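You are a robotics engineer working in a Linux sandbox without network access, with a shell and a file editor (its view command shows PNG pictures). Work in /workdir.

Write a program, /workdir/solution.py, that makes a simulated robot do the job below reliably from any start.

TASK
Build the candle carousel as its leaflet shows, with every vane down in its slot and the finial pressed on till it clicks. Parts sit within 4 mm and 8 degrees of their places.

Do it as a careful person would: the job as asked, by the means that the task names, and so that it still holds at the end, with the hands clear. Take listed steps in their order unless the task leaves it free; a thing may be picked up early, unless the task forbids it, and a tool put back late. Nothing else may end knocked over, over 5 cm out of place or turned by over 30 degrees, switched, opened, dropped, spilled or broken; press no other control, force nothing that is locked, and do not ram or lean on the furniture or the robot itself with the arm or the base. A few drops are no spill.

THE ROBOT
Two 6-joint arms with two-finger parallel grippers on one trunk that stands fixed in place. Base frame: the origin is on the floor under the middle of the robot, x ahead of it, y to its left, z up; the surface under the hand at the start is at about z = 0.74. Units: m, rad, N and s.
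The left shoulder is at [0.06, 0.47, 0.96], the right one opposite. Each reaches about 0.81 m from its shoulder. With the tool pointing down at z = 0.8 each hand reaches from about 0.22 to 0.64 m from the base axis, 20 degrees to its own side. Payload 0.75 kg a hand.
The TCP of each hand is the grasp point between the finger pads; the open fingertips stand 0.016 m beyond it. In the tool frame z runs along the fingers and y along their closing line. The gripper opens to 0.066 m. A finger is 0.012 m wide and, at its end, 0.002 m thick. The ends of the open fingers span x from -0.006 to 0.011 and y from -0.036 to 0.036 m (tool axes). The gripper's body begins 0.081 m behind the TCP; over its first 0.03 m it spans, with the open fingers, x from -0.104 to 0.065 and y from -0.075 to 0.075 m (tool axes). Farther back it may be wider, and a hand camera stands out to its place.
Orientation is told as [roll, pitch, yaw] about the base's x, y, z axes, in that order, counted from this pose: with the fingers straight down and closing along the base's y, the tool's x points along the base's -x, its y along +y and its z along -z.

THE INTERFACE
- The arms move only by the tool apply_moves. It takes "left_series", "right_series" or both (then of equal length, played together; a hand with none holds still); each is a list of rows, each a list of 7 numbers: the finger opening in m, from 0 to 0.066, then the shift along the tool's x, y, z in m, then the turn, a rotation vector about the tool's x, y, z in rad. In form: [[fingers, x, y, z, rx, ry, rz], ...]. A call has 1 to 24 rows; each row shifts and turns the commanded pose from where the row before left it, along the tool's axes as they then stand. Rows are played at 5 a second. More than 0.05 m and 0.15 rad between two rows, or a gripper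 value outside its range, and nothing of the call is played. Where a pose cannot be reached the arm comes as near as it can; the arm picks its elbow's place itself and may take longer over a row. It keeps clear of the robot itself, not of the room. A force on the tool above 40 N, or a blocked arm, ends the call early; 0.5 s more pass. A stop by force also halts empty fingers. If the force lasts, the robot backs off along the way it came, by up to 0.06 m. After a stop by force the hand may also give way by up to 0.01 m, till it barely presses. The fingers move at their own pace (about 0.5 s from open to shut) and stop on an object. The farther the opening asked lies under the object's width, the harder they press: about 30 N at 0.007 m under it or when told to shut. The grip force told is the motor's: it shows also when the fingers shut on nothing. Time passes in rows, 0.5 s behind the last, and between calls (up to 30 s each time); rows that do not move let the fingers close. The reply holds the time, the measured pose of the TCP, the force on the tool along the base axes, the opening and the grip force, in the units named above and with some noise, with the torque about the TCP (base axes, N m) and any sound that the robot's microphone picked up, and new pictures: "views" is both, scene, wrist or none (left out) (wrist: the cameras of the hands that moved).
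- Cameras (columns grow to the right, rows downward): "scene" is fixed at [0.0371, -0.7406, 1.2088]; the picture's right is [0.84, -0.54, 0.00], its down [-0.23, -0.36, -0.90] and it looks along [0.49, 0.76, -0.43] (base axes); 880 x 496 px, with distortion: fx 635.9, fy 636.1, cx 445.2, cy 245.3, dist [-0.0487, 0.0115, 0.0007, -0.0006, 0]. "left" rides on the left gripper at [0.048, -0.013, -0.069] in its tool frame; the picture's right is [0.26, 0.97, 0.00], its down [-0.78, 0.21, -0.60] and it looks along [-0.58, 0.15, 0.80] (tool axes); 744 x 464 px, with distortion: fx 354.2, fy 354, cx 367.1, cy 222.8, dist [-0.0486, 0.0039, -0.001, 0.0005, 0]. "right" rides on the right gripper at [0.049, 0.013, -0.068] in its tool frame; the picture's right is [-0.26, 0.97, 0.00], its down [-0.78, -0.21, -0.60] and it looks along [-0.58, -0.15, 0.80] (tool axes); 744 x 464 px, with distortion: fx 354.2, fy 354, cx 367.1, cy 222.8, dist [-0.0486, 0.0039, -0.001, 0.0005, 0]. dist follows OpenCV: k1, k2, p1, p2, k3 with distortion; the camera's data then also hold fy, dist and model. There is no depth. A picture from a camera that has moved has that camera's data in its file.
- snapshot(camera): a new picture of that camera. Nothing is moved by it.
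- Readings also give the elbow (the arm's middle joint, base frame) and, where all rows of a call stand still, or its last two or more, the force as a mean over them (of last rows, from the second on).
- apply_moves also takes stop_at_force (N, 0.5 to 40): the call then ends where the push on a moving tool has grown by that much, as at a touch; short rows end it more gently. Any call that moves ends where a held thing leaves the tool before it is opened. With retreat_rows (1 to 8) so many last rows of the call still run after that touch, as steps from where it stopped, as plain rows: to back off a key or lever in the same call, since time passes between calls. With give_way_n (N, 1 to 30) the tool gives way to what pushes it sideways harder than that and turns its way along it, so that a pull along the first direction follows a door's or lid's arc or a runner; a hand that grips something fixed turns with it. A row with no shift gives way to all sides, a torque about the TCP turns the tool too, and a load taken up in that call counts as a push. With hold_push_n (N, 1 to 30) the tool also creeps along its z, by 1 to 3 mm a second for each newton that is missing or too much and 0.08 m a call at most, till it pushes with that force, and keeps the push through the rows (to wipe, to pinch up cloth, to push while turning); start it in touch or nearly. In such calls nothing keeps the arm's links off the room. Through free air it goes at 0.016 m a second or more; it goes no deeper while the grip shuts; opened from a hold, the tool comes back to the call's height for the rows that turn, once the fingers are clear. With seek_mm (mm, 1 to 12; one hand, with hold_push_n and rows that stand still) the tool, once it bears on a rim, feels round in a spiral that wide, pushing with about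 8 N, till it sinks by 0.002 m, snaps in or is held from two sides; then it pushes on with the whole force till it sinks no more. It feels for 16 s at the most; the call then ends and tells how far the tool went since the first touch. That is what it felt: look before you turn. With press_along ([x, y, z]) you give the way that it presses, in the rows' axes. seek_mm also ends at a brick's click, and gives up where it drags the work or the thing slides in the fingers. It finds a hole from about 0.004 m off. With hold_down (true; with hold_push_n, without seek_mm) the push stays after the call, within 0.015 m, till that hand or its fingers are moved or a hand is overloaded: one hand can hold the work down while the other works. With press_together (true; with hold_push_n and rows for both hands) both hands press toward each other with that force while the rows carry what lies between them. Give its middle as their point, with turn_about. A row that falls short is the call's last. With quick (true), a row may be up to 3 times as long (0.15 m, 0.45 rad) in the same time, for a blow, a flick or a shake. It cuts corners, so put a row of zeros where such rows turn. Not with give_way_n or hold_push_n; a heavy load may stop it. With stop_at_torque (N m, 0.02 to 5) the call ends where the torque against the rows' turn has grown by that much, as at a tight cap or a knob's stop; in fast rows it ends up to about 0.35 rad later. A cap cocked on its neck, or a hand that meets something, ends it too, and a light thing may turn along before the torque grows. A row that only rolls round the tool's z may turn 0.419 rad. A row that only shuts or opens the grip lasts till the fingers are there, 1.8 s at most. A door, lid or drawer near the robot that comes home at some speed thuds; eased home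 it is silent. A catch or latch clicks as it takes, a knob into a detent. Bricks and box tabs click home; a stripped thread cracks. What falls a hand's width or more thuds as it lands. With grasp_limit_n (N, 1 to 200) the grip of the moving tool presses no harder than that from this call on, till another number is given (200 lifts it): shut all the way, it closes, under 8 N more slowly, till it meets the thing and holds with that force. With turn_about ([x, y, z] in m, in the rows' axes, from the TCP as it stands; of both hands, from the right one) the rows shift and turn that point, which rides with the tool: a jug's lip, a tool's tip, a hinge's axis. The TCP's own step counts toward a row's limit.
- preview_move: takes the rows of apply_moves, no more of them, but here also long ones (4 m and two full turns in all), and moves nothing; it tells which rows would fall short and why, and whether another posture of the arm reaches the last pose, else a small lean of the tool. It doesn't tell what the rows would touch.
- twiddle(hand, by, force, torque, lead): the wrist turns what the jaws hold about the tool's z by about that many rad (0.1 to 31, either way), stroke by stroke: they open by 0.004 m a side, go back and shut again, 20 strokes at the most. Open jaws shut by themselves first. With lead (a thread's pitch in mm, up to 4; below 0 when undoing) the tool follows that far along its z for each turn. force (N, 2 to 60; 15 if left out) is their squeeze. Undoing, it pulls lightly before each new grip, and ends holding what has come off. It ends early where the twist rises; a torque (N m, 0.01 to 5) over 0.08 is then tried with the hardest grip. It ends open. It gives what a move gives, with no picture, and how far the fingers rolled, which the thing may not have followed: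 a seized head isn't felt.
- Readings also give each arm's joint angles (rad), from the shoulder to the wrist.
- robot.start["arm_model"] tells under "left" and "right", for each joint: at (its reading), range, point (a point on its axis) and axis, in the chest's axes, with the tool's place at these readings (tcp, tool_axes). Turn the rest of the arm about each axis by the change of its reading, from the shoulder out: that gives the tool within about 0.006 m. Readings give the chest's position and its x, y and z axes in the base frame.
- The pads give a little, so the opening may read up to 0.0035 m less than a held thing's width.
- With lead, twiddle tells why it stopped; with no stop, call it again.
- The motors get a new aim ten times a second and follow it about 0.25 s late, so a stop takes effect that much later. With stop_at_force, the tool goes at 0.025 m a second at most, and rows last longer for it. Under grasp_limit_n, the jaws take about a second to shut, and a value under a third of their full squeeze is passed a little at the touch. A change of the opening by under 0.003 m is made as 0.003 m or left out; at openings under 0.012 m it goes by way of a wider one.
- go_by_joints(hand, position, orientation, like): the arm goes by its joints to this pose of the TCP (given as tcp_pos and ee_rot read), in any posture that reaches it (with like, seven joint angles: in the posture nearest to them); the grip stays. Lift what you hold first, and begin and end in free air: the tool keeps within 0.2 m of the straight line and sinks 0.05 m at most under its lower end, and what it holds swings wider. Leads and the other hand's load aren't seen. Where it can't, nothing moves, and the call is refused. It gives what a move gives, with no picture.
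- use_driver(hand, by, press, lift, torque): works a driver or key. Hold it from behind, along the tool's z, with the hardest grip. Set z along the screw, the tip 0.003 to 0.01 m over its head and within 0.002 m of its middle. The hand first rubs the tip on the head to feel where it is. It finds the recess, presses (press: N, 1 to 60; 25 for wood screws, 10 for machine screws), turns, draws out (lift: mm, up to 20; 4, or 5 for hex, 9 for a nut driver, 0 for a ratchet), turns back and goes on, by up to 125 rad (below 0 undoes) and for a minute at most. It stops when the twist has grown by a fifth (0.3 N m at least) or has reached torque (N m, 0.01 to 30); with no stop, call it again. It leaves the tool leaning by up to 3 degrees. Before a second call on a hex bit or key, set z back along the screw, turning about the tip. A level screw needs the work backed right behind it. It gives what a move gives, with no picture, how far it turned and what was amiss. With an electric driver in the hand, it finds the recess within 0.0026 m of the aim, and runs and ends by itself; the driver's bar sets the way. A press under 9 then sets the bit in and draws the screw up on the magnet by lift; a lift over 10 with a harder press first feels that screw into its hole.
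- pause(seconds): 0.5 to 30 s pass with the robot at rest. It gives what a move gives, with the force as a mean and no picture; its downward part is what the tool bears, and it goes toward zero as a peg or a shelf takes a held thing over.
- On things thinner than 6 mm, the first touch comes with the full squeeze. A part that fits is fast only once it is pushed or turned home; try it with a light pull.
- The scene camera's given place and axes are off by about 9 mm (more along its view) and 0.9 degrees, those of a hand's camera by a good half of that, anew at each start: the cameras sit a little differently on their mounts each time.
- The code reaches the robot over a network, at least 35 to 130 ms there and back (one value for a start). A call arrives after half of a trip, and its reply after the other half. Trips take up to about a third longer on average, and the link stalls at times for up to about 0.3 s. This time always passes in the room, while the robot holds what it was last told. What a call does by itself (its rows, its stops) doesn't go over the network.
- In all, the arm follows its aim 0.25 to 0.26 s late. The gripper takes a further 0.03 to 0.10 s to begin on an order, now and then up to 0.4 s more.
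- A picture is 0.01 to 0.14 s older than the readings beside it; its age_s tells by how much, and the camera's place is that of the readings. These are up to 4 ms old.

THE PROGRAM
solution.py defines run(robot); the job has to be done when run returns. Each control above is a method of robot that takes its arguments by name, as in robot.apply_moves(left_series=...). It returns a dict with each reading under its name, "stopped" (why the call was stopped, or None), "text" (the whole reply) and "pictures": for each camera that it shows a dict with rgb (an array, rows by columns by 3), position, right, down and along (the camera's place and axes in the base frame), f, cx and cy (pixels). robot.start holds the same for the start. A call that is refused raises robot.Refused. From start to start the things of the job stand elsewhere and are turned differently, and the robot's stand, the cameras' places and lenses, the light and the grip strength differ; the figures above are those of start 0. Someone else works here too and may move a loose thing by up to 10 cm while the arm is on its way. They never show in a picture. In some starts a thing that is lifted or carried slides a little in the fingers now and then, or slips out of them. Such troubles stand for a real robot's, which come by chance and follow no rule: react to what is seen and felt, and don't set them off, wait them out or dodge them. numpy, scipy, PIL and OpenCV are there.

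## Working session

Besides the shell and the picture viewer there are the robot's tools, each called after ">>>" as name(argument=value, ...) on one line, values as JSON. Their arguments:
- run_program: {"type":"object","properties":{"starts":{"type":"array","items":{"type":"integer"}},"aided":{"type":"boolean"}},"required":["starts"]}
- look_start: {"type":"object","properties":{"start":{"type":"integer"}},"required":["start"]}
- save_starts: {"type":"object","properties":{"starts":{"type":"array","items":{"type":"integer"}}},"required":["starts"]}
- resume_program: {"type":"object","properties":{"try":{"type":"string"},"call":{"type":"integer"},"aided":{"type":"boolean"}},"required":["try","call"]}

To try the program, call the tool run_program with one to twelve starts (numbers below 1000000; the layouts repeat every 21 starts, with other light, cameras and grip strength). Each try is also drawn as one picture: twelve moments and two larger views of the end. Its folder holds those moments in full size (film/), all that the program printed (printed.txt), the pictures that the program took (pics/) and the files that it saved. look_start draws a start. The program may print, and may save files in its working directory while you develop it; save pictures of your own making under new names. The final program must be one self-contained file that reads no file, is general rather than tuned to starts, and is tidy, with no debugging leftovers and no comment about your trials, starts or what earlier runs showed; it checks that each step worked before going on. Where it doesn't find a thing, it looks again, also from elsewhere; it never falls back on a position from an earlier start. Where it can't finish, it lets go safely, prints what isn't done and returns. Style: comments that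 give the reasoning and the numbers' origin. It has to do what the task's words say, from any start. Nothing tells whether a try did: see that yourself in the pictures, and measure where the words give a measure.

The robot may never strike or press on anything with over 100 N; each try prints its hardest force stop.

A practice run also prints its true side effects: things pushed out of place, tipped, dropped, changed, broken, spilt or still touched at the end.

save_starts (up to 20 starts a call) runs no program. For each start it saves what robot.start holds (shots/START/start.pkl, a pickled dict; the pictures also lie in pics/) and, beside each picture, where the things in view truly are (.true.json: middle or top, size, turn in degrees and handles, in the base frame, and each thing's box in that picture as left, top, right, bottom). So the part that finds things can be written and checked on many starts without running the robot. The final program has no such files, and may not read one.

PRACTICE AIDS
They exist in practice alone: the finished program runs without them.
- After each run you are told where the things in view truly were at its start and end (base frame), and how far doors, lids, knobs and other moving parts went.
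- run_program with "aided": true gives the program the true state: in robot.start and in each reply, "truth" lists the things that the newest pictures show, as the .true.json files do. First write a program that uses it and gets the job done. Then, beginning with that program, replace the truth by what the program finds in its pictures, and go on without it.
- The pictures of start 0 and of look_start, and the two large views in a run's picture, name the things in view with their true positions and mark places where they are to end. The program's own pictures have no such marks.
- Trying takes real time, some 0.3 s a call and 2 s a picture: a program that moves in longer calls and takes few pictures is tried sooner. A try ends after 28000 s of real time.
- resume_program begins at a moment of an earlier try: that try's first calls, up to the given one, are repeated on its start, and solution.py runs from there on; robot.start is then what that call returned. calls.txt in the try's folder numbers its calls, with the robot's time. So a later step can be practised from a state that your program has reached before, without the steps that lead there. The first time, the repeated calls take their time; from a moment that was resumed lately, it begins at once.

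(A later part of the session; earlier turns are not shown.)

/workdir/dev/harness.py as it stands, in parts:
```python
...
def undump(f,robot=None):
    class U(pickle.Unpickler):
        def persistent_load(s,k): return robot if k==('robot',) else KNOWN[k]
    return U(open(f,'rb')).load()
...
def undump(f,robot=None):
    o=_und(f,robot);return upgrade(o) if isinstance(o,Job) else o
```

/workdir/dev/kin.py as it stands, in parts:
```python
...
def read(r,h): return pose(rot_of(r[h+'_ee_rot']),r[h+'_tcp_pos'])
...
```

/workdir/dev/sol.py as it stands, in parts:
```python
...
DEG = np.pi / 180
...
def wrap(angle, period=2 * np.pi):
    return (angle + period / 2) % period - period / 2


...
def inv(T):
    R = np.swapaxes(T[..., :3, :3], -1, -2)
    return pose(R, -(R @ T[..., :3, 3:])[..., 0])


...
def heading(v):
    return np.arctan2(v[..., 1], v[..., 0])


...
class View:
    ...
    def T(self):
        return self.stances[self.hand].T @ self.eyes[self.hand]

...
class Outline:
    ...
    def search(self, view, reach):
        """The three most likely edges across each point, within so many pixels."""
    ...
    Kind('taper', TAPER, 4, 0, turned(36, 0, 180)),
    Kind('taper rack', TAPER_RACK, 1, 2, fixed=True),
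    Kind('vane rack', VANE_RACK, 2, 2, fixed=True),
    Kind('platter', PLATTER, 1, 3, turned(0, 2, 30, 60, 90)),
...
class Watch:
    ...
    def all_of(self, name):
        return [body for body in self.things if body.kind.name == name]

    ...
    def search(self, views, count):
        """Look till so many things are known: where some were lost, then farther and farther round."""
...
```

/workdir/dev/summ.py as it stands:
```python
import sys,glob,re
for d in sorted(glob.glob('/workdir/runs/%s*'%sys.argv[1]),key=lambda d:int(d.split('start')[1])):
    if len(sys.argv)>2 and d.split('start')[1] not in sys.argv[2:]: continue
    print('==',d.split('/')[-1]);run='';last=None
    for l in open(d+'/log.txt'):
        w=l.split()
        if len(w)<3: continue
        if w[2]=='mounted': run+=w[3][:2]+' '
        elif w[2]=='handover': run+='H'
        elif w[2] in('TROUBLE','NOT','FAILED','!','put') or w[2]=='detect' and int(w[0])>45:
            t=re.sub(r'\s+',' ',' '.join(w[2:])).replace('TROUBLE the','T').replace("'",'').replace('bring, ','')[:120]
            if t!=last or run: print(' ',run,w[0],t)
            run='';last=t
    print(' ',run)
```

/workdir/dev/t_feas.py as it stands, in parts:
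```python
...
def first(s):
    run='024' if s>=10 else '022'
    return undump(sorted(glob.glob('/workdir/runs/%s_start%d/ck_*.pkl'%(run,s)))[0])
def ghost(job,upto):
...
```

View /workdir/v/a.png

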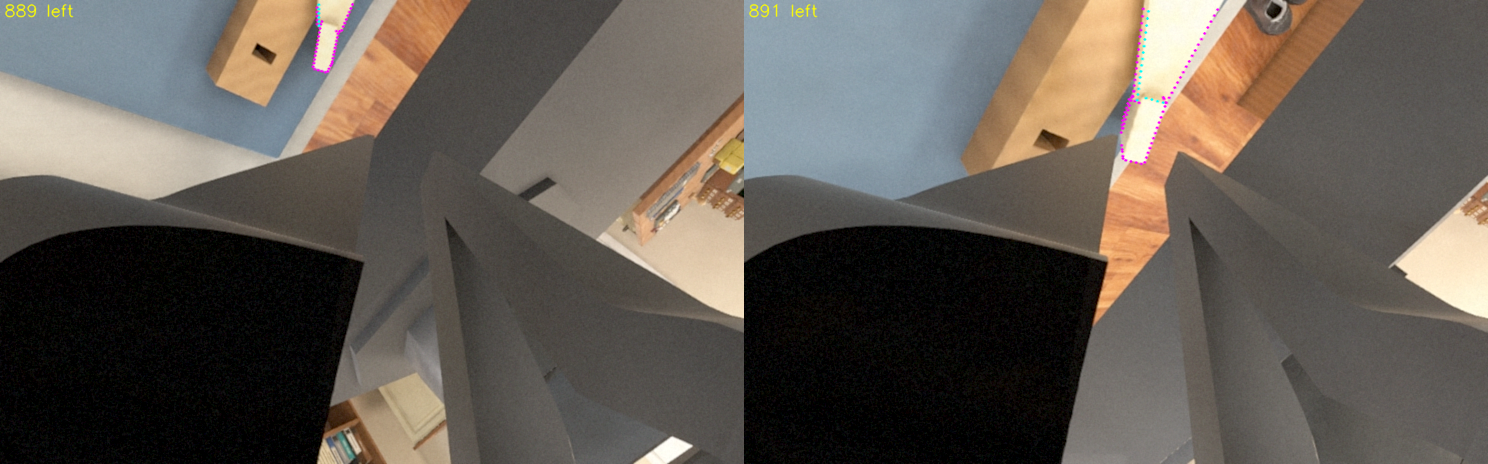

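```bash
cd /workdir && cat > dev/t_h.py <<'E'
from harness import *
for d in sorted(glob.glob('/workdir/runs/02[2-5]_start*')):
    f=sorted(glob.glob(d+'/ck_*.pkl'))
    if not f: continue
    job=undump(f[0]);B=inv(job.base.T)
    o=[]
    for n in ('vane rack','taper rack'):
        for b in sorted(job.all_of(n),key=lambda b:b.T[0,3]): T=B@b.T;o.append('%s %s %.0f %.2f'%(n[0],(T[:3,3]*1e3).round().astype(int),wrap(heading(T[:3,0]),np.pi)/DEG,b.match))
    print(d[14:].replace('start',''),*o,'mat',((B@job.mat[0])[:2,3]*1e3).round(),round(job.mat[1]*1e3),round(job.mat[2]*1e3))
E
./py dev/t_h.py; head -3 runs/025_start5/log.txt
```

```text
022_1 v [-186  250   -1] 0 0.82 v [-35 250   1] -0 0.92 t [-186 -245   -2] 0 0.91 mat [-36.  -2.] 184 365
022_2 v [-185  251    0] -0 0.82 v [-35 251  -1] -0 0.70 t [-185 -245    0] 0 0.89 mat [-40.  -2.] 188 369
022_3 v [-185  250    0] -0 0.86 v [-36 249   0] 0 0.95 t [-185 -245    1] -0 0.86 mat [-36.  -2.] 184 361
022_4 v [-185  250    0] -0 0.82 v [-35 250  -1] -0 0.77 t [-185 -246    0] 0 0.86 mat [-39.   1.] 186 365
022_6 v [-185  250   -1] -0 0.71 v [-35 250  -1] 0 0.78 t [-185 -246   -1] -0 0.82 mat [-36.  -2.] 183 366
022_8 v [-185  251   -1] -0 0.78 v [-35 250  -1] 0 0.90 t [-185 -245    1] 0 0.83 mat [-38.  -2.] 185 365
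022_9 v [-185  251    0] -0 0.74 v [-35 252   0] -0 0.93 t [-185 -246   -1] 0 0.90 mat [-42.   2.] 186 369
024_10 v [-185  250    0] 0 0.89 v [-35 250   0] 0 0.93 t [-185 -244   -1] -0 0.91 mat [-38. -12.] 186 359
024_11 v [-185  250   -1] -0 0.88 v [-35 250   0] -0 0.86 t [-185 -245   -1] -0 0.90 mat [-38.   6.] 185 365
024_12 v [-186  256   -4] 0 0.82 v [-35 250   0] 0 0.81 t [-185 -246   -3] 0 0.88 mat [-34.  -4.] 186 363
024_13 v [-185  251    0] -0 0.90 v [-35 251   1] -0 0.84 t [-185 -246   -2] 0 0.83 mat [-40.  -1.] 187 367
024_14 v [-252  238    3] -0 0.72 v [-185  251    0] -0 0.89 t [-186 -245    0] -0 0.94 mat [-40.  -6.] 187 362
024_15 v [-185  250    1] -0 0.67 v [-36 249   1] 0 0.88 t [-185 -244    3] -0 0.91 mat [-41.  -0.] 187 367
024_16 v [-185  249    0] 0 0.72 v [-36 249   0] 0 0.79 t [-185 -244    0] -0 0.87 mat [-38.  -4.] 185 367
024_17 v [-185  250    0] 0 0.74 v [-35 250   0] 0 0.89 t [-185 -246    0] 0 0.91 mat [-40.   4.] 187 367
024_18 v [-185  250   -1] -0 0.73 v [-36 249   0] 0 0.80 t [-185 -244    1] -0 0.91 mat [-36.  -2.] 183 365
024_19 v [-185  251    0] -0 0.77 v [-35 251  -1] -0 0.88 t [-185 -246    0] 0 0.91 mat [-39.  -2.] 186 367
024_20 v [-185  250   -2] -0 0.77 v [-35 250  -1] -0 0.82 t [-185 -246   -1] 0 0.93 mat [-29.  -2.] 175 369
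025_0 v [-185  249   -1] 0 0.83 v [-35 250  -1] 0 0.99 t [-185 -245    0] -0 0.94 mat [-38.   1.] 186 367
025_13 v [-185  251   -1] -0 0.90 v [-35 251   0] -0 0.83 t [-185 -246   -2] 0 0.83 mat [-39.  -1.] 187 367
025_14 v [-185  250    1] -0 0.88 v [-35 250   1] -0 0.74 t [-185 -245    1] -0 0.92 mat [-40.  -2.] 187 366
025_15 v [-185  250    1] -0 0.67 v [-36 249   0] 0 0.88 t [-185 -244    2] -0 0.91 mat [-41.   0.] 187 367
025_16 v [-185  249    0] 0 0.71 v [-36 249   0] 0 0.80 t [-185 -244    0] -0 0.88 mat [-38.  -2.] 185 366
025_17 v [-185  250    1] -0 0.74 v [-36 250   0] 0 0.89 t [-185 -246    0] 0 0.91 mat [-41.   4.] 186 367
025_18 v [-185  249    0] 0 0.73 v [-36 249   0] 0 0.81 t [-185 -244    1] -0 0.88 mat [-36.  -2.] 184 365
025_19 v [-185  251    0] -0 0.77 v [-34 251  -1] -0 0.88 t [-185 -246    0] 0 0.89 mat [-39.  -2.] 186 367
025_5 v [-255 -130   -2] 0 0.65 v [-35 250   0] -0 0.90 t [-185 -245   -2] 0 0.92 mat [-38.   2.] 186 366
025_7 v [-185  249    1] 0 0.80 v [-36 249   1] 0 0.79 t [-185 -244    0] 0 0.84 mat [-40.  -0.] 187 367
025_9 v [-185  251    0] -0 0.76 v [-35 252   0] -0 0.92 t [-185 -246    0] 0 0.90 mat [-41.   2.] 186 369
  44  115  detect 20 base 0.95 post 0.91 post 0.90 tape 0.85 tape 0.83 tape 0.83 tape 0.82 tape 0.92 vane 0.90 vane 0.65 plat 0.93 hub 0.98 beam 0.90 tree 0.92 tree 0.92 tree 0.91 fini 0.84 vane 0.98 vane 0.96 vane 0.96 vane 0.93 vane 0.93 vane 0.84 missing []
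  44  115  pick platter right [ 547.5 -257.3  747.7] up [-0.  0.  1.] w 6.0 cost 0.0 tilt 30 skew 0 at [ 0.2  0.4 99.1]
  45  146    fingers r 14.0->14.5 0.1
```

```bash
cd /workdir && awk '$1>=1310 && $1<=1365 || $1>=1411 && $1<=1418' runs/025_start15/log.txt | cut -c1-200 | head -50; echo; awk '$1>=770 && $1<=806' runs/025_start15/log.txt | cut -c1-200 | grep -v settle | head -40
```

```text
1310 3049    fingers l 22.2->22.2 0.1
1313 3058    fit l 1 finial 0.95/74 [ 2.1 -3.3 -1.8  2.3 -0.2 -0. ]
1313 3058    fit l 1 finial 0.95/72 [ 0.  -0.  -0.1  0.1  0.2 -0. ]
1315 3061    fit l 2 finial 0.95/181 [-1.3  1.6  0.7 -1.2 -0.4 -0. ] [-0.   0.2 -0.3]
1315 3061    fit l 1 finial 0.92/109 [-0.1  0.1  0.1  0.   0.1 -0. ]
1316 3065    straight l [ 3.7 -0.8 11.8] F [-11.7   2.5  22.9] o 22.2
1322 3080    settle l 6 12.97 [ 5.  -1.8 11.8]
1323 3081    fingers l 23.0->23.0 1.8
1325 3084    straight l [-0.7 -0.5 -0.1] F [ 3.2 -2.8  0. ] o 22.2
1325 3084  forget finial [414.1 351.1 751.6]
1325 3084   TROUBLE the fingers did not get the finial ['bring', 'take', 'pick', 'grasp']
1344 3129  detect 8 fini 0.88 [420.3 329.1 751.1] up 0.13 missing []
1344 3129  pick finial left [420.3 329.1 751.1] up [-1.  -0.2  0.1] w 18.2 cost 1.4 tilt 32 skew 0 at [ 2.3  0.  29. ]
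1347 3142    fingers l 26.2->26.2 0.0
1350 3148    fit l 1 finial 0.87/83 [ 2.2  1.   0.2  1.1 -0.5 -0. ]
1350 3148    fit l 1 finial 0.88/83 [ 0.   0.1  0.1  0.5  0.  -0. ]
1352 3151    fit l 2 finial 0.86/206 [-0.1 -1.8  0.1 -2.2 -0.3  0. ] [ 0.1  0.5 -0.1]
1352 3151    fit l 1 finial 0.96/107 [-0.1 -0.   0.1 -0.  -0.4 -0. ]
1353 3154    straight l [-0.8 -4.4  9.5] F [-8.8 -3.  16.2] o 25.3
1359 3169    settle l 6 10.46 [-0.  -4.5  9.5]
1360 3170    fingers l 26.2->25.4 0.1
1362 3173    straight l [ 0.3 -1.4 -0.3] F [ 6.6 -7.  -2. ] o 26.2
1362 3173  forget finial [414.5 352.9 752.7]
1362 3173   TROUBLE the fingers did not get the finial ['bring', 'take', 'pick', 'grasp']
1411 3291  detect 5 fini 0.77 [421.7 329.4 751.7] up 0.10 missing []
1411 3291  pick finial left [421.7 329.4 751.7] up [-0.8  0.6  0.1] w 14.2 cost 3.3 tilt 16 skew 0 at [-2.   0.   5.3]
1412 3299    fingers l 22.2->22.2 0.0
1414 3305    fit l 1 finial 0.52/104 [ 2.2 -4.1  1.4 -1.7  1.6  0. ]
1414 3305    fit l 1 finial 0.71/104 [-0.1 -0.2  0.1  0.4  0.8 -0. ]
1416 3307    fit l 2 finial 0.39/228 [ 0.4 -0.2  0.4 -1.3 -2.2  0. ] [-0.4 -0.1 -0.1]
1416 3307    fit l 1 finial 0.86/126 [ 0.3  0.5 -0.  -0.  -1.1  0. ]
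1417 3312    settle l 1 1.17 [ 0.5 -0.  -0.9]
1418 3314    ! apply_moves stopped in row 10 (left hand): the force on the tool passed its limit at 40 N (the readings are from after the stop); the commanded pose is now the measured one []
1418 3314  forget finial [420.2 355.6 750.6]
1418 3314   TROUBLE stopped in row 10 (left hand): the force on the tool passed its limit at 40 N (the readings are from after the stop); the commanded pose is now the measured one ['bring', 'take', '

 771 1693    fit l 2 vane 0.66/183 d0.6 hub 0.95/223 d0.2 rel [ 8.7 14.1 39.7  0.8 -0.2 62.7] [ 0.6 -0.6  0.2]
 781 1712    fit l 2 vane 0.65/184 d0.1 hub 0.93/221 d0.2 rel [ 8.3 14.9 39.8  1.  -1.4 62.5] [ 0.8 -0.5 -0.1]
 782 1716    sink 10.7 [ -0.   -0.1 -10.6] F [ 2.6 -1.9 -1.4]
 784 1716    fit l 2 vane 0.54/163 d0.4 hub 0.90/181 d0.4 rel [ 8.6 14.9 29.2  2.6 -1.5 60.6] [ 1.3 -0.5  0.1]
 785 1721    straight l [-1.9  0.1  0.4] F [-0.4  1.7 -0.9] o 1.3
 787 1721    fit l 2 vane 0.51/129 d0.3 hub 0.91/156 d2.8 rel [ 8.2 15.2 21.9  1.8 -1.1 59. ] [ 1.5 -0.6 -0. ]
 788 1722    fingers l 13.0->13.3 0.0
 789 1725    straight l [-1.5 -0.2 -0.1] F [-1.3  0.8 -0.7] o 13.3
 791 1725    fit l 2 hub 0.90/162 [-1.   0.6  0.8 -1.8  1.  -0.1] [ 0.2  0.3 -0.5]
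 791 1725    fit l 2 vane 0.65/213 d0.8 hub 0.90/171 d0.4 rel [ 8.  15.7 22.6  1.1  3.8 59.3] [ 1.1  0.4 -0.7]
 791 1725    fit l 2 vane 0.85/220 d1.4 hub 0.90/167 d0.7 rel [ 8.6 15.1 22.6 -2.2  2.5 59.8] [ 1.  -0.2 -0.5]
 791 1725  mounted vane [ 0.4  0.1  0.6 -0.6  3.1 -0.1] 0.85
 791 1725  pick vane left [273.8 349.8 758.5] up [-0.  -0.6  0.8] w 36.4 cost 3.4 tilt 29 skew 0 at [64.2 -1.4 14.6]
 793 1733    fingers l 44.4->44.3 0.2
 796 1740    fit l 1 vane 1.00/59 [-0.7 -0.1  0.7 -0.3  0.6  0.3]
 796 1740    fit l 1 vane 1.00/59 [-0.  0.  0.  0.  0. -0.]
 798 1743    fit l 2 vane 1.00/172 [-0.1  0.7 -0.4 -0.1 -0.4 -0.1] [0.2 0.4 0. ]
 798 1743    fit l 1 vane 1.00/113 [ 0. -0. -0. -0. -0.  0.]
 799 1747    straight l [ 0.2  0.3 -0.7] F [1.9 0.1 0. ] o 44.3
 801 1750    ! apply_moves stopped in row 1 (left hand): the force on the tool passed its limit at 40 N (the readings are from after the stop); the commanded pose is now the measured one []
 801 1750  forget vane [286.8 311.6 760.4]
 801 1750   TROUBLE stopped in row 1 (left hand): the force on the tool passed its limit at 40 N (the readings are from after the stop); the commanded pose is now the measured one ['bring', 'take', 'p
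 803 1753    ! apply_moves stopped in row 8 (left hand): the held thing left the tool; the commanded pose is now the measured one ['stopped in row 8 (left hand): the held thing left the tool; the comm
```

```bash
cd /workdir && cat > dev/picks.py <<'E'
import re,glob,sys,collections
S=collections.defaultdict(list)
for f in sorted(glob.glob('/workdir/runs/%s_start*/log.txt'%sys.argv[1])):
    L=open(f).read().splitlines()
    for i,l in enumerate(L):
        m=re.search(r' pick (\w+) \w+ \[(.*?)\] up \[(.*?)\] w ([\d.]+) cost ([\d.]+) tilt (\w+) skew (\d+) at \[(.*?)\]',l)
        if not m: continue
        out='?'
        for x in L[i+1:]:
            if re.search(r' (handover|mount|put down) ',x): out='ok';break
            if 'TROUBLE' in x: out=re.search(r'TROUBLE (.*?)( \[|$)',x)[1][4:32];break
        up=float(m[3].split()[2]);at=list(map(float,m[8].split()))
        key=(m[1],m[4] if m[1]!='vane' or float(m[4])<7 else 'len' if m[4]=='18.2' else 'hgt' if m[4]=='17.7' else 'edge','rim' if m[1]=='vane' and m[4]=='2.2' and abs(at[1])>3.5 else '','skew' if int(m[7]) else '')
        S[key].append((out,f.split('/')[3][9:],l.split()[0],m[5],m[7]))
for k in sorted(S):
    v=S[k];bad=[x for x in v if x[0]!='ok']
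    if bad or k[0]=='vane' or k[3]: print(*k,'%d/%d'%(len(v)-len(bad),len(v)),*['[%s s%s@%s c%s k%s]'%x for x in bad][:5])
E
python dev/picks.py 025; python dev/summ.py 025 0 13 14 16 17 18 19 | cut -c1-170
```

```text
beam 22.0   9/11 [fingers did not get the beam s9@445 c2.4 k0] [beam has shifted s9@483 c3.3 k0]
beam 22.0  skew 2/4 [beam has shifted s9@475 c5.2 k32] [beam has shifted s9@489 c4.6 k20]
finial 14.2   2/6 [fingers did not get the fini s15@1307 c2.5 k0] [ped in row 10 (left hand): t s15@1411 c3.3 k0] [fingers did not get the fini s15@1474 c4.2 k0] [fingers did not get the fini s15@1514 c2.4 k0]
finial 18.2   8/13 [finial is not where it was s14@857 c2.3 k0] [fingers did not get the fini s15@1344 c1.4 k0] [fingers did not get the fini s15@1440 c3.7 k0] [fingers did not get the fini s16@913 c1.0 k0] [finial is not where it was s9@1336 c2.2 k0]
finial 18.2  skew 0/4 [fingers did not get the fini s15@1380 c4.1 k25] [ped in row 13 (left hand): t s15@1551 c3.7 k21] [fingers did not get the fini s15@1584 c4.2 k19] [fingers did not get the fini s15@1617 c3.9 k17]
hub 54.0   11/12 [hub is not where it was s9@731 c0.5 k0]
platter 6.0   11/13 [platter has shifted s19@87 c0.8 k0] [platter is not where it was s19@94 c0.8 k0]
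post 15.0   22/23 [post is not where it was s17@195 c0.0 k0]
taper 12.8   44/46 [ped in row 4 (right hand): t s0@398 c0.2 k0] [taper has shifted s19@469 c10.1 k0]
vane 2.2   16/16
vane 2.2  skew 6/7 [fingers did not get the vane s17@958 c4.6 k28]
vane 2.2 rim  1/1
vane 2.2 rim skew 6/8 [fingers did not get the vane s0@1086 c3.1 k18] [fingers did not get the vane s13@894 c5.8 k33]
vane 6.2   20/30 [ped in row 13 (left hand): t s5@688 c1.0 k0] [fingers did not get the vane s5@884 c0.6 k0] [fingers did not get the vane s5@912 c1.2 k0] [fingers did not get the vane s5@980 c3.5 k0] [fingers did not get the vane s5@1014 c5.5 k0]
vane 6.2  skew 2/2
vane edge   11/13 [ped in row 1 (left hand): th s15@791 c3.4 k0] [vane is stuck s17@748 c2.3 k0]
vane hgt   5/6 [fingers did not get the vane s0@1054 c3.9 k0]
vane len   2/2
== 025_start0
  pl tr tr Htr po po Hbe  402 ! apply_moves stopped in row 4 (right hand): the held thing left the tool; the commanded pose is now the measured one [s
   402 TROUBLE stopped in row 4 (right hand): the held thing left the tool; the commanded pose is now the measured one [take, p
  ta ta ta ta  625 T platter is not to be seen clearly [run, lower, look]
   737 T hub does not go on [run, enter]
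   767 T platter is not to be seen clearly [run, lower, look]
  hu va H 921 NOT mounted vane [ 1.2 -2.3 1.3 -9.8 1.2 -0.3] 0.86
   921 T vane does not sit in its place [run]
  va va Hva  1066 T fingers did not get the vane [take, pick, grasp]
   1086 detect 9 vane 0.95 [450.3 288.4 754.4] up 0.12 missing []
   1101 T fingers did not get the vane [take, pick, grasp]
   1121 detect 8 vane 0.98 [624.2 218.7 755. ] up -0.00 missing []
  Hva Hva H 1319 ! apply_moves None [heard: snap]
  fi 19 
== 025_start13
   59 put down vane left
   82 detect 8 vane 0.90 [541. 285.7 754. ] up 0.13 missing []
  pl HHtr tr tr po po be ta ta ta ta hu va va va Hva H 869 T vane has slid in the fingers [run, approach]
  va  907 T fingers did not get the vane [take, pick, grasp]
   926 detect 8 vane 0.91 [392.9 370.3 753.4] up 0.12 missing []
  Hva  1023 ! apply_moves None [heard: snap]
  fi 19 
== 025_start14
  pl tr tr Htr po po be ta ta ta ta hu va va  615 T vane has slid in the fingers [run, approach]
  va HH 726 Tre is no clear way for the left arm [hand_over, go]
  Hva va va  863 T finial is not where it was [take, pick]
   879 detect 6 fini 0.97 [629.1 -17.4 745.6] up 0.10 missing []
   913 ! apply_moves None [heard: snap]
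  fi 19 
== 025_start16
  pl tr tr tr po po be ta ta ta ta hu  561 T vane has slid in the fingers [run, approach]
  HHva va va Hva HHva va  929 T fingers did not get the finial [take, pick, grasp]
   941 detect 5 fini 0.83 [672. 224.5 745.2] up 0.31 missing []
   971 ! apply_moves None [heard: snap]
  fi 19 
== 025_start17
  pl tr tr tr  203 T post is not where it was [take, pick]
   213 detect 3 post 0.96 [ 380.6 -299.6 749.2] up 1.00 missing []
  po po be ta ta ta ta hu va Hva Hva  763 T vane is stuck [take, pick, lift]
   781 detect 8 vane 0.97 [303.1 249.3 764. ] up 1.00 missing []
  H 807 ! apply_moves stopped in row 3 (left hand): the held thing left the tool; the commanded pose is now the measured one [st
   807 TROUBLE stopped in row 3 (left hand): the held thing left the tool; the commanded pose is now the measured one [hand_ove
   830 detect 9 vane 0.93 [432.4 108.9 767.2] up -0.87 missing []
  HHva Hva  973 T fingers did not get the vane [take, pick, grasp]
   989 detect 7 vane 0.99 [623.6 163.3 752.1] up 0.12 missing []
  va  1062 ! apply_moves None [heard: snap]
  fi 19 
== 025_start18
  pl tr tr tr po po be ta ta ta ta hu va va va HHva  812 T hub is not to be seen clearly [run, approach, look]
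   852 T hub is not to be seen clearly [run, enter, look]
  va Hva H 972 T finial has slid in the fingers [run, approach]
   1091 T finial does not go on [run, enter]
   1163 put down finial right
   1190 detect 7 fini 0.88 [ 425.4 -201.1 755.5] up 0.12 missing []
   1207 T finial has slid in the fingers [run, approach]
   1233 ! apply_moves None [heard: snap]
  fi 19 
== 025_start19
   59 put down finial left
   87 detect 8 fini 0.70 [632.2 342.7 745.2] up 1.00 missing []
   94 T platter has shifted [take]
   99 T platter is not where it was [take, pick]
   110 detect 4 plat 0.93 [ 650.1 -183.9 748.2] up 1.00 missing []
  pl tr tr tr po po be ta  477 T taper has shifted [take]
  HHHH 586 T base is not to be seen clearly [run, approach, look]
  ta ta ta Hhu va va va HHva Hva HH 1091 NOT mounted vane [ 0.6 2.3 0.6 8.1 1.4 -2.4] 0.38
   1091 T vane does not sit in its place [run]
  va  1149 ! apply_moves None [heard: snap]
  fi 19 
```

```bash
cd /workdir && awk '$1>=505 && $1<=516 || $1>=575 && $1<=690' runs/025_start7/log.txt | cut -c1-170 | grep -v "settle\|fingers [lr]" | head -70
```

```text
 506 1167    fit r 2 hub 0.89/320 d0.0 platter 0.84/90 d0.5 rel [ -0.1  -0.2 169.   -0.2   1.7 -89.7] [ 2.3  1.1 -1.2]
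 507 1172    sink 10.0 [  0.5  -0.8 -11.1] F [-0.1  1.  -0.9]
 509 1172    fit r 2 hub 0.90/349 d0.0 platter 0.85/63 d0.5 rel [  0.4  -1.  157.9  -1.3   1.4 -89.8] [ 2.3  1.  -1.5]
 510 1175    straight r [ 0.2  0.7 -0.7] F [ 1.6  2.6 -0.7] o 53.3
 512 1175    fit r 2 hub 0.92/375 d0.0 platter 0.94/25 d0.6 rel [  0.2  -0.5 144.9   0.2   0.6 -90. ] [ 2.   1.2 -0.9]
 514 1180    straight r [ 0.4 -0.2 -1.6] F [6.3 5.9 0.6] o 63.0
 516 1180    fit r 2 platter 0.79/28 [-0.9  0.  -0.  -0.2 -0.1 -0. ] [-0.3  0.8  0.3]
 516 1180    fit r 2 hub 0.50/394 d1.2 platter 0.73/22 d0.6 rel [  1.6  -1.8 147.3  -1.    0.6 -89.8] [-0.9  1.8 -5.2]
 516 1180    fit r 2 hub 0.24/395 d0.6 platter 0.68/31 d0.5 rel [  1.3  -3.1 146.7  -3.2   1.9 -89.5] [ 1.6  1.6 -1.4]
 516 1180  NOT mounted hub [ 2.7 -2.  -0.3 -2.4  2.4  0.5] 0.24
 516 1180  forget hub [482.2  33.  933.7]
 516 1180   TROUBLE the hub does not sit in its place ['bring', 'run']
 576 1311    fit l 2 vane 0.85/73 d0.3 hub 0.89/314 d1.2 rel [ -8.3  14.5  22.4   2.7  -2.  119.8] [ 1.2 -0.9 -3. ]
 578 1315    straight l [ 0.9  1.  -0.7] F [ 6.4 -4.1  0.6] o 15.8
 580 1315    fit l 2 hub 0.92/345 [ 0.2 -0.3  0.4 -2.1 -0.9 -0. ] [ 1.1 -1.  -2.9]
 580 1315    fit l 2 vane 0.86/187 d1.3 hub 0.91/344 d0.1 rel [ -8.   15.   23.   -4.6  -1.2 120.1] [ 1.5 -0.9 -2.7]
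 580 1315    fit l 2 vane 0.85/187 d0.3 hub 0.91/349 d0.1 rel [ -8.1  15.2  22.9  -4.5  -0.9 120.1] [ 1.4 -0.8 -2.7]
 580 1315  mounted vane [ 0.2 -0.6  0.9 -2.5  2.8  0.2] 0.85
 580 1315  pick vane left [444.6 350.3 787.2] up [ 0.  0. -1.] w 6.2 cost 0.7 tilt 8 skew 0 at [ 2.6  0.  11. ]
 586 1336    fit l 1 vane 0.85/99 [ 2.2  0.1 -0.8  1.5  0.7  0.2]
 586 1336    fit l 1 vane 0.86/99 [ 0.   0.  -0.   0.1  0.  -0. ]
 588 1338    fit l 2 vane 0.76/208 [ 1.1 -0.3 -1.5 -0.4 -1.8  0.2] [ 0.4 -0.2  0.3]
 588 1338    fit l 1 vane 0.69/111 [ 0.1 -0.1  0.1 -0.5 -0.1  0.1]
 590 1344    straight l [-0.7  0.8 -0.7] F [-4.8  1.7 -1.2] o 13.0
 596 1355    straight l [-0.7  0.7 -1.6] F [-1.5  0.3 -3.3] o 5.8
 597 1355    fit l 1 vane 0.56/115 [ 0.7 -0.8 -2.1 -1.3 -1.7 -1.3]
 597 1355  handover left [403.7 138.4 883.2] w 2.2 at [68.3 -0.9 11.4]
 604 1372    fit r 2 vane 0.67/251 [-1.8  0.4  1.5  1.6  2.1  0.2] [-0.4  2.6  1.4]
 609 1386    fit r 3 vane 0.70/356 [-0.3  0.1  0.3  0.1  0.   0. ] [ 1.3 -0.3  0.1] [-0.6  2.1  0.3]
 610 1392    straight r [0.2 0.1 0.4] F [-0.8 -1.9 -1.7] o 19.4
 613 1398    straight l [ 0.9 -0.6 -0.4] F [ 3.5 -1.7  0. ] o 14.8
 615 1398    fit r 2 vane 0.70/151 [ 0.1 -0.5 -0.8 -0.2 -0.1  0.3] [-0.2  2.2 -0.6]
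 615 1398  mount vane right [17.  0. 22.] tilt 117
 622 1421    fit r 2 vane 0.41/178 d1.3 hub 0.96/140 d2.5 rel [16.6 -3.8 48.3  2.1  1.7 -0.9] [-1.9 -0.6  0.1]
 622 1421    fit r 2 vane 0.78/180 d0.6 hub 0.97/144 d2.1 rel [19.7 -8.4 42.2  1.9 -1.1  3.1] [ 0.3  0.6 -0.9]
 622 1421    fit r 2 vane 0.79/180 d0.6 hub 0.98/140 d0.7 rel [20.2 -8.5 41.2  1.8 -1.4  3.1] [ 0.7  0.7 -1.2]
 622 1421   TROUBLE the vane has slid in the fingers ['bring', 'run', 'approach']
 622 1421  handover right [406.  165.2 849.6] w 6.2 at [ 1.7  0.  12.3]
 632 1457    fit l 2 vane 0.83/175 [-0.7  2.2  1.8 -1.6  0.6 -0.7] [ 1.1 -1.5 -0.3]
 636 1465    fit l 3 vane 0.77/294 [ 0.1  0.2  0.7 -0.6  0.5 -0.2] [0.8 0.3 0.2] [ 0.9 -1.4 -1.2]
 638 1474    straight l [ 1.4 -0.4 -0. ] F [-0.5  0.3 -1.7] o 20.2
 645 1486    straight r [1.6 1.5 0.9] F [ 4.8 11.6 -3.4] o 13.3
 647 1486    fit l 2 vane 0.62/179 [-1.   0.2  0.  -0.2 -0.9  0.3] [ 1.1 -0.9 -1.7]
 647 1486  mount vane left [17.  0. 22.] tilt 22
 655 1522    fit l 2 vane 0.61/221 d1.4 hub 0.81/198 d2.5 rel [17.3  1.  47.   2.2  0.7 -0.8] [ 1.   1.3 -1.2]
 655 1522    fit l 2 vane 0.58/220 d0.6 hub 0.83/191 d0.1 rel [17.8  1.4 47.1  2.6  0.7 -0.6] [ 1.3  1.3 -1.6]
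 656 1527    straight l [ 0.6  0.6 -3.6] F [ 13.1 -16.5   4.7] o 5.8
 668 1558    fit l 2 vane 0.56/209 d0.9 hub 0.83/202 d0.4 rel [17.7  1.3 44.1  2.5  0.2  0.2] [ 1.4  1.2 -1.5]
 678 1580    fit l 2 vane 0.54/215 d1.6 hub 0.85/205 d0.2 rel [17.4 -1.8 43.2  2.5  0.7  1. ] [ 0.6  1.5 -1.2]
 679 1586    sink 14.1 [ -0.3   0.3 -16.7] F [-5.8  6.6 -3.9]
 681 1586    fit l 2 vane 0.66/108 d1.5 hub 0.90/194 d0.6 rel [17.9 -1.4 24.8  2.7  2.2  1.1] [ 2.2  1.5 -2.1]
 682 1588    straight l [ 0.5  1.3 -3.9] F [ 14.3 -17.1   3.2] o 5.8
 684 1588    fit l 2 vane 0.80/67 d1.0 hub 0.88/173 d0.3 rel [15.9  1.4 17.7  2.2  1.4 -0.6] [ 1.5  1.4 -1.9]
 685 1590    ! apply_moves None ['heard: thud, thud']
 686 1592    straight l [-0.5  0.  -4.7] F [ 13.8 -17.5   3.8] o 14.8
 688 1592    fit l 2 hub 0.90/202 [-0.2  0.2 -0.1  0.1 -0.1 -0.5] [ 1.7  1.3 -1.7]
 688 1592    fit l 2 vane 0.30/163 d2.9 hub 0.89/207 d0.0 rel [19.1 -1.1 20.4 -1.3 -0.8  1.3] [ 1.3  1.2 -1.3]
 688 1592    fit l 2 vane 0.27/160 d2.3 hub 0.89/214 d0.0 rel [21.2 -0.7 19.3 -0.8 -1.5  1.5] [ 1.7  1.4 -1.7]
 688 1592  NOT mounted vane [ 4.2 -0.7 -2.7 -0.8 -1.5  1.5] 0.27
 688 1592  forget vane [538.8   3.5 939.3]
 688 1592   TROUBLE the vane does not sit in its place ['bring', 'run']
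```

```bash
cd /workdir && awk '$1>=445 && $1<=500' runs/025_start9/log.txt | cut -c1-170 | grep "pick\|straight\|TROU\|detect\|fingers" | head -20;echo; awk '$1>=1270' runs/025_start9/log.txt | cut -c1-170 | grep -v "settle\|fingers [lr]\|^ *File\|~~\|^    " | head -64
```

```text
 445 1061  pick beam left [332.9  45.  745.9] up [ 0. -0.  1.] w 22.0 cost 2.4 tilt 23 skew 0 at [0.  1.1 7.8]
 448 1072    fingers l 30.0->30.1 0.1
 453 1084    straight l [ 2.  -2.2  5.2] F [1.1 0.3 1.6] o 30.4
 460 1101    fingers l 30.1->30.1 0.1
 462 1104    straight l [0.4 0.5 2.3] F [-6.6  5.2 -0.3] o 30.1
 462 1104   TROUBLE the fingers did not get the beam ['bring', 'take', 'pick', 'grasp']
 475 1133  detect 5 beam 0.74 [338.4  61.  748.7] up 0.83 missing []
 475 1133  pick beam left [338.4  61.  748.7] up [ 0.6 -0.   0.8] w 22.0 cost 5.2 tilt 18 skew 32 at [0.  1.1 7.8]
 478 1147    fingers l 33.3->33.1 0.1
 483 1156   TROUBLE the beam has shifted ['bring', 'take']
 483 1156  pick beam left [336.   62.  744.5] up [-0.  0.  1.] w 22.0 cost 3.3 tilt 15 skew 0 at [ 0.  25.8  7.9]
 484 1158    fingers l 30.0->30.1 0.0
 489 1168   TROUBLE the beam has shifted ['bring', 'take']
 489 1168  pick beam right [338.7  52.9 745.3] up [ 0.3 -0.   1. ] w 22.0 cost 4.6 tilt 17 skew 20 at [ 0.  26.5  7.6]
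 491 1175    fingers r 35.4->35.2 0.1
 496 1184   TROUBLE the beam has shifted ['bring', 'take']
 496 1184  pick beam left [335.1  44.8 743.4] up [ 0. -0.  1.] w 22.0 cost 4.6 tilt 5 skew 10 at [ 0.  50.8  7.9]
 499 1194    fingers l 33.7->33.1 0.1

1272 2963    fit r 2 vane 0.81/193 d0.4 hub 0.94/95 d0.3 rel [  8.7 -15.4  39.2   3.   -0.4 -59.7] [ 0.7 -0.4  3.6]
1273 2968    sink 10.1 [-0.2 -0.2 -9. ] F [ 7.1  3.1 -0.8]
1275 2968    fit r 2 vane 0.83/179 d0.7 hub 0.94/75 d0.8 rel [  7.6 -15.6  30.6   2.5  -1.1 -60.3] [-0.4 -0.2  2.8]
1276 2971    straight r [-2.  -0.   1.6] F [-7.2 -3.7 -0.8] o 1.2
1278 2971    fit r 2 vane 0.75/170 d0.7 hub 0.91/66 d1.2 rel [  7.3 -15.   22.3   0.5  -1.3 -60.3] [-0.3  0.2  2.9]
1280 2976    straight r [-1.   0.  -0.6] F [-8.3 -3.8 -1.3] o 13.1
1282 2976    fit r 2 hub 0.66/71 [-0.1 -0.1  0.2  1.8  0.7 -0.8] [ 0.5 -0.1  2.3]
1282 2976    fit r 2 hub 0.69/73 [-0.   0.2  0.2  0.8  0.2 -0. ] [ 0.6 -0.1  2.8]
1282 2976    fit r 2 hub 0.40/71 [ 0.1  2.2 -2.   0.1 -1.  -1.4] [-1.2 -0.1 -0.4]
1282 2976    fit r 2 hub 0.32/67 [ 0.9 -2.9  0.5  0.   0.3 -0.4] [0.9 1.6 0.7]
1282 2976    fit r 2 hub 0.38/77 [-2.3  3.5 -1.9  0.9  3.1  8.1] [-1.8  1.5 -0. ]
1282 2976    fit r 2 vane 0.73/202 d3.6 hub 0.81/70 d1.9 rel [  7.5 -13.   23.    1.7   2.1 -60.7] [-0.6  0.7  2.4]
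1282 2976    fit r 2 vane 0.80/203 d2.5 hub 0.82/70 d1.4 rel [  8.5 -13.9  22.8   2.5   1.6 -60.6] [0.1 0.4 2.7]
1282 2976  mounted vane [-0.7  0.4  0.8  1.3  2.5 -0.6] 0.80
1298 3016   TROUBLE no vane can be taken to its place ['bring']
1298 3016  pick vane left [242.8 242.6 749.8] up [-0.1 -0.6  0.8] w 17.7 cost 3.1 tilt 24 skew 0 at [24.9 -1.6 14.9]
1304 3035    fit l 1 vane 0.89/88 [ 1.1 -0.6  0.4  1.1 -0.3  0.3]
1304 3035    fit l 1 vane 0.88/89 [ 0.1  0.   0.   0.1 -0.  -0. ]
1306 3037    fit l 2 vane 0.93/212 [-0.7  0.6 -1.1 -0.5  0.  -0.1] [ 0.  -0.2  0.1]
1306 3037    fit l 1 vane 0.94/125 [-0.1 -0.  -0.  -0.4  0.  -0. ]
1307 3040    straight l [-0.2 -1.2 -0.1] F [ 5.5 -5.9 -2.8] o 26.2
1311 3048    straight l [ 0.2  0.4 -0.2] F [-2.   3.8 -2.9] o 17.0
1312 3048    fit l 1 vane 0.94/110 [ 0.  -1.5 -0.2 -1.7  0.1  1.1]
1312 3048  mount vane left [-17.   0.  22.] tilt 33
1318 3064    fit l 2 vane 0.88/233 d0.6 hub 0.79/77 d2.3 rel [ -16.8   -1.4   48.3    3.6    0.9 -178.5] [ 1.3 -0.5  3.3]
1318 3064    fit l 2 vane 0.88/231 d0.1 hub 0.96/70 d0.1 rel [ -16.9   -1.4   48.3    3.8    0.7 -178.4] [ 1.4 -0.5  3.4]
1319 3067    straight l [ 0.8  1.2 -1. ] F [-0.3 -0.2 -1.8] o 17.0
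1326 3083    fit l 2 vane 0.83/221 d0.1 hub 0.89/69 d0.1 rel [-17.8  -0.3  39.8  -4.5  -1.4 179.7] [ 1.4 -0.5  3.6]
1327 3088    sink 10.7 [  0.5   1.  -12.2] F [-5.3  3.6 -3.8]
1329 3088    fit l 2 vane 0.85/189 d0.1 hub 0.85/53 d0.9 rel [ -16.8    1.3   28.3    1.2   -1.3 -179.8] [ 1.1 -0.7  4. ]
1330 3091    straight l [ 1.  -0.  -1.8] F [ 17.7 -10.9   5.4] o 16.8
1332 3091    fit l 2 vane 0.91/157 d2.1 hub 0.64/47 d3.7 rel [ -18.5    1.    19.8    6.7   -1.9 -178.5] [ 1.7 -0.6  2.1]
1334 3095    straight l [ 0.9  0.7 -0.6] F [ 8.8 -4.2  2.4] o 25.8
1336 3095    fit l 2 hub 0.86/85 [ 0.2  1.1 -0.1  1.5 -2.5  1.6] [ 1.9 -0.3  2.3]
1336 3095    fit l 2 vane 0.88/212 d0.8 hub 0.88/74 d0.2 rel [-17.8   0.3  22.5  -4.5   1.2 179.1] [ 1.4 -0.7  2.9]
1336 3095    fit l 2 vane 0.87/213 d0.1 hub 0.85/76 d0.1 rel [-17.8   0.3  22.5  -4.6   1.2 179. ] [ 1.5 -0.7  2.9]
1336 3095  mounted vane [ 0.8 -0.3  0.5  0.8  3.  -0.9] 0.87
1336 3095  pick finial left [657.3 326.3 742.5] up [-0.8  0.5  0.3] w 18.2 cost 2.2 tilt 7 skew 0 at [ 2.3  0.  31. ]
1341 3109    fit l 1 finial 0.28/100 [-4.  -1.5  0.9  2.5  1.7  0. ]
1341 3109    fit l 1 finial 0.31/100 [-0.2 -0.2 -0.1  0.2  0.1  0. ]
1341 3109  forget finial [633.8 331.3 750.6]
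1341 3109   TROUBLE the finial is not where it was ['bring', 'take', 'pick']
1357 3145  detect 7 fini 0.75 [646.6 338.6 745.1] up 0.26 missing []
1357 3145  pick finial left [646.6 338.6 745.1] up [-1.   0.1  0.3] w 18.2 cost 1.6 tilt 15 skew 0 at [-2.2  0.  31.2]
1361 3160    fit l 1 finial 0.69/100 [ 2.8  0.4 -1.3 -0.4  2.9 -0. ]
1361 3160    fit l 1 finial 0.71/101 [ 0.1 -0.   0.   0.  -0.1 -0. ]
1363 3162    fit l 2 finial 0.77/208 [-0.7  0.1  0.6  0.3 -0.7 -0. ] [-0.3 -0.  -0.3]
1363 3162    fit l 1 finial 0.87/109 [-0.3 -0.   0.2  0.2 -1.2  0. ]
1365 3169    straight l [-0.9  0.7 -0.9] F [-4.7  1.6 -0.9] o 25.8
1372 3185    straight l [ 0.1 -0.2 -1. ] F [ 4.4 -1.3 -1.7] o 16.6
1373 3185    fit l 1 finial 0.96/92 [-0.4  0.5  0.3 -0.1 -1.   0. ]
1373 3185  mount finial left [ 0.  0. 22.] tilt 59
1379 3200    fit l 2 finial 0.85/174 d0.1 hub 0.62/64 d2.6 rel [ -2.    2.3  40.6   0.1   1.6 -21.8] [2.7 1.  0.2]
1379 3200    fit l 2 hub 0.71/53 [-1.2 -1.1  0.5 -0.2  0.7  0. ] [1.9 0.1 0.2]
1379 3200    fit l 2 hub 0.33/86 [-0.4 -0.9  0.   0.   1.6  0.6] [1.  1.1 0.3]
1379 3200    fit l 2 hub 0.25/82 [ 1.  -0.5  1.2 -0.4 -0.9 11.5] [1.9 1.7 0.3]
1379 3200    fit l 2 hub 0.48/48 [-2.  -1.6 -0.   0.3  1.2 13. ] [ 0.6  0.2 -0.4]
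1379 3200    fit l 2 finial 0.86/171 d0.0 hub 0.55/63 d1.4 rel [ -2.2   3.1  40.5   0.1   1.9 -21.1] [ 3.   1.2 -0.5]
1388 3220    fit l 2 finial 0.86/152 d0.4 hub 0.48/51 d1.4 rel [  0.5  -1.2  34.5  -2.4   1.4 -23.2] [2.3 1.1 0.5]
1388 3220    fit l 2 hub 0.31/56 [-3.1  0.2  2.2  1.3 -3.1  3.1] [0.5 0.2 3.9]
1388 3220    fit l 2 hub 0.19/68 [-3.3 -1.7  1.6 -1.1  2.1  2.7] [-0.1 -0.1 -0.1]
1388 3220    fit l 2 hub 0.14/62 [ 2.9 -0.6  1.2 -0.4 -3.3  5.9] [0.2 1.3 0.5]
1388 3220    fit l 2 hub 0.27/50 [ 0.5  0.1 -1.5 -1.8 -0.1  5.5] [0.6 0.8 1.2]
1388 3220    fit l 2 finial 0.86/141 d0.1 hub 0.43/50 d1.1 rel [  4.6   0.2  32.2  -4.9   4.3 -26.2] [2.  0.8 1.7]
```

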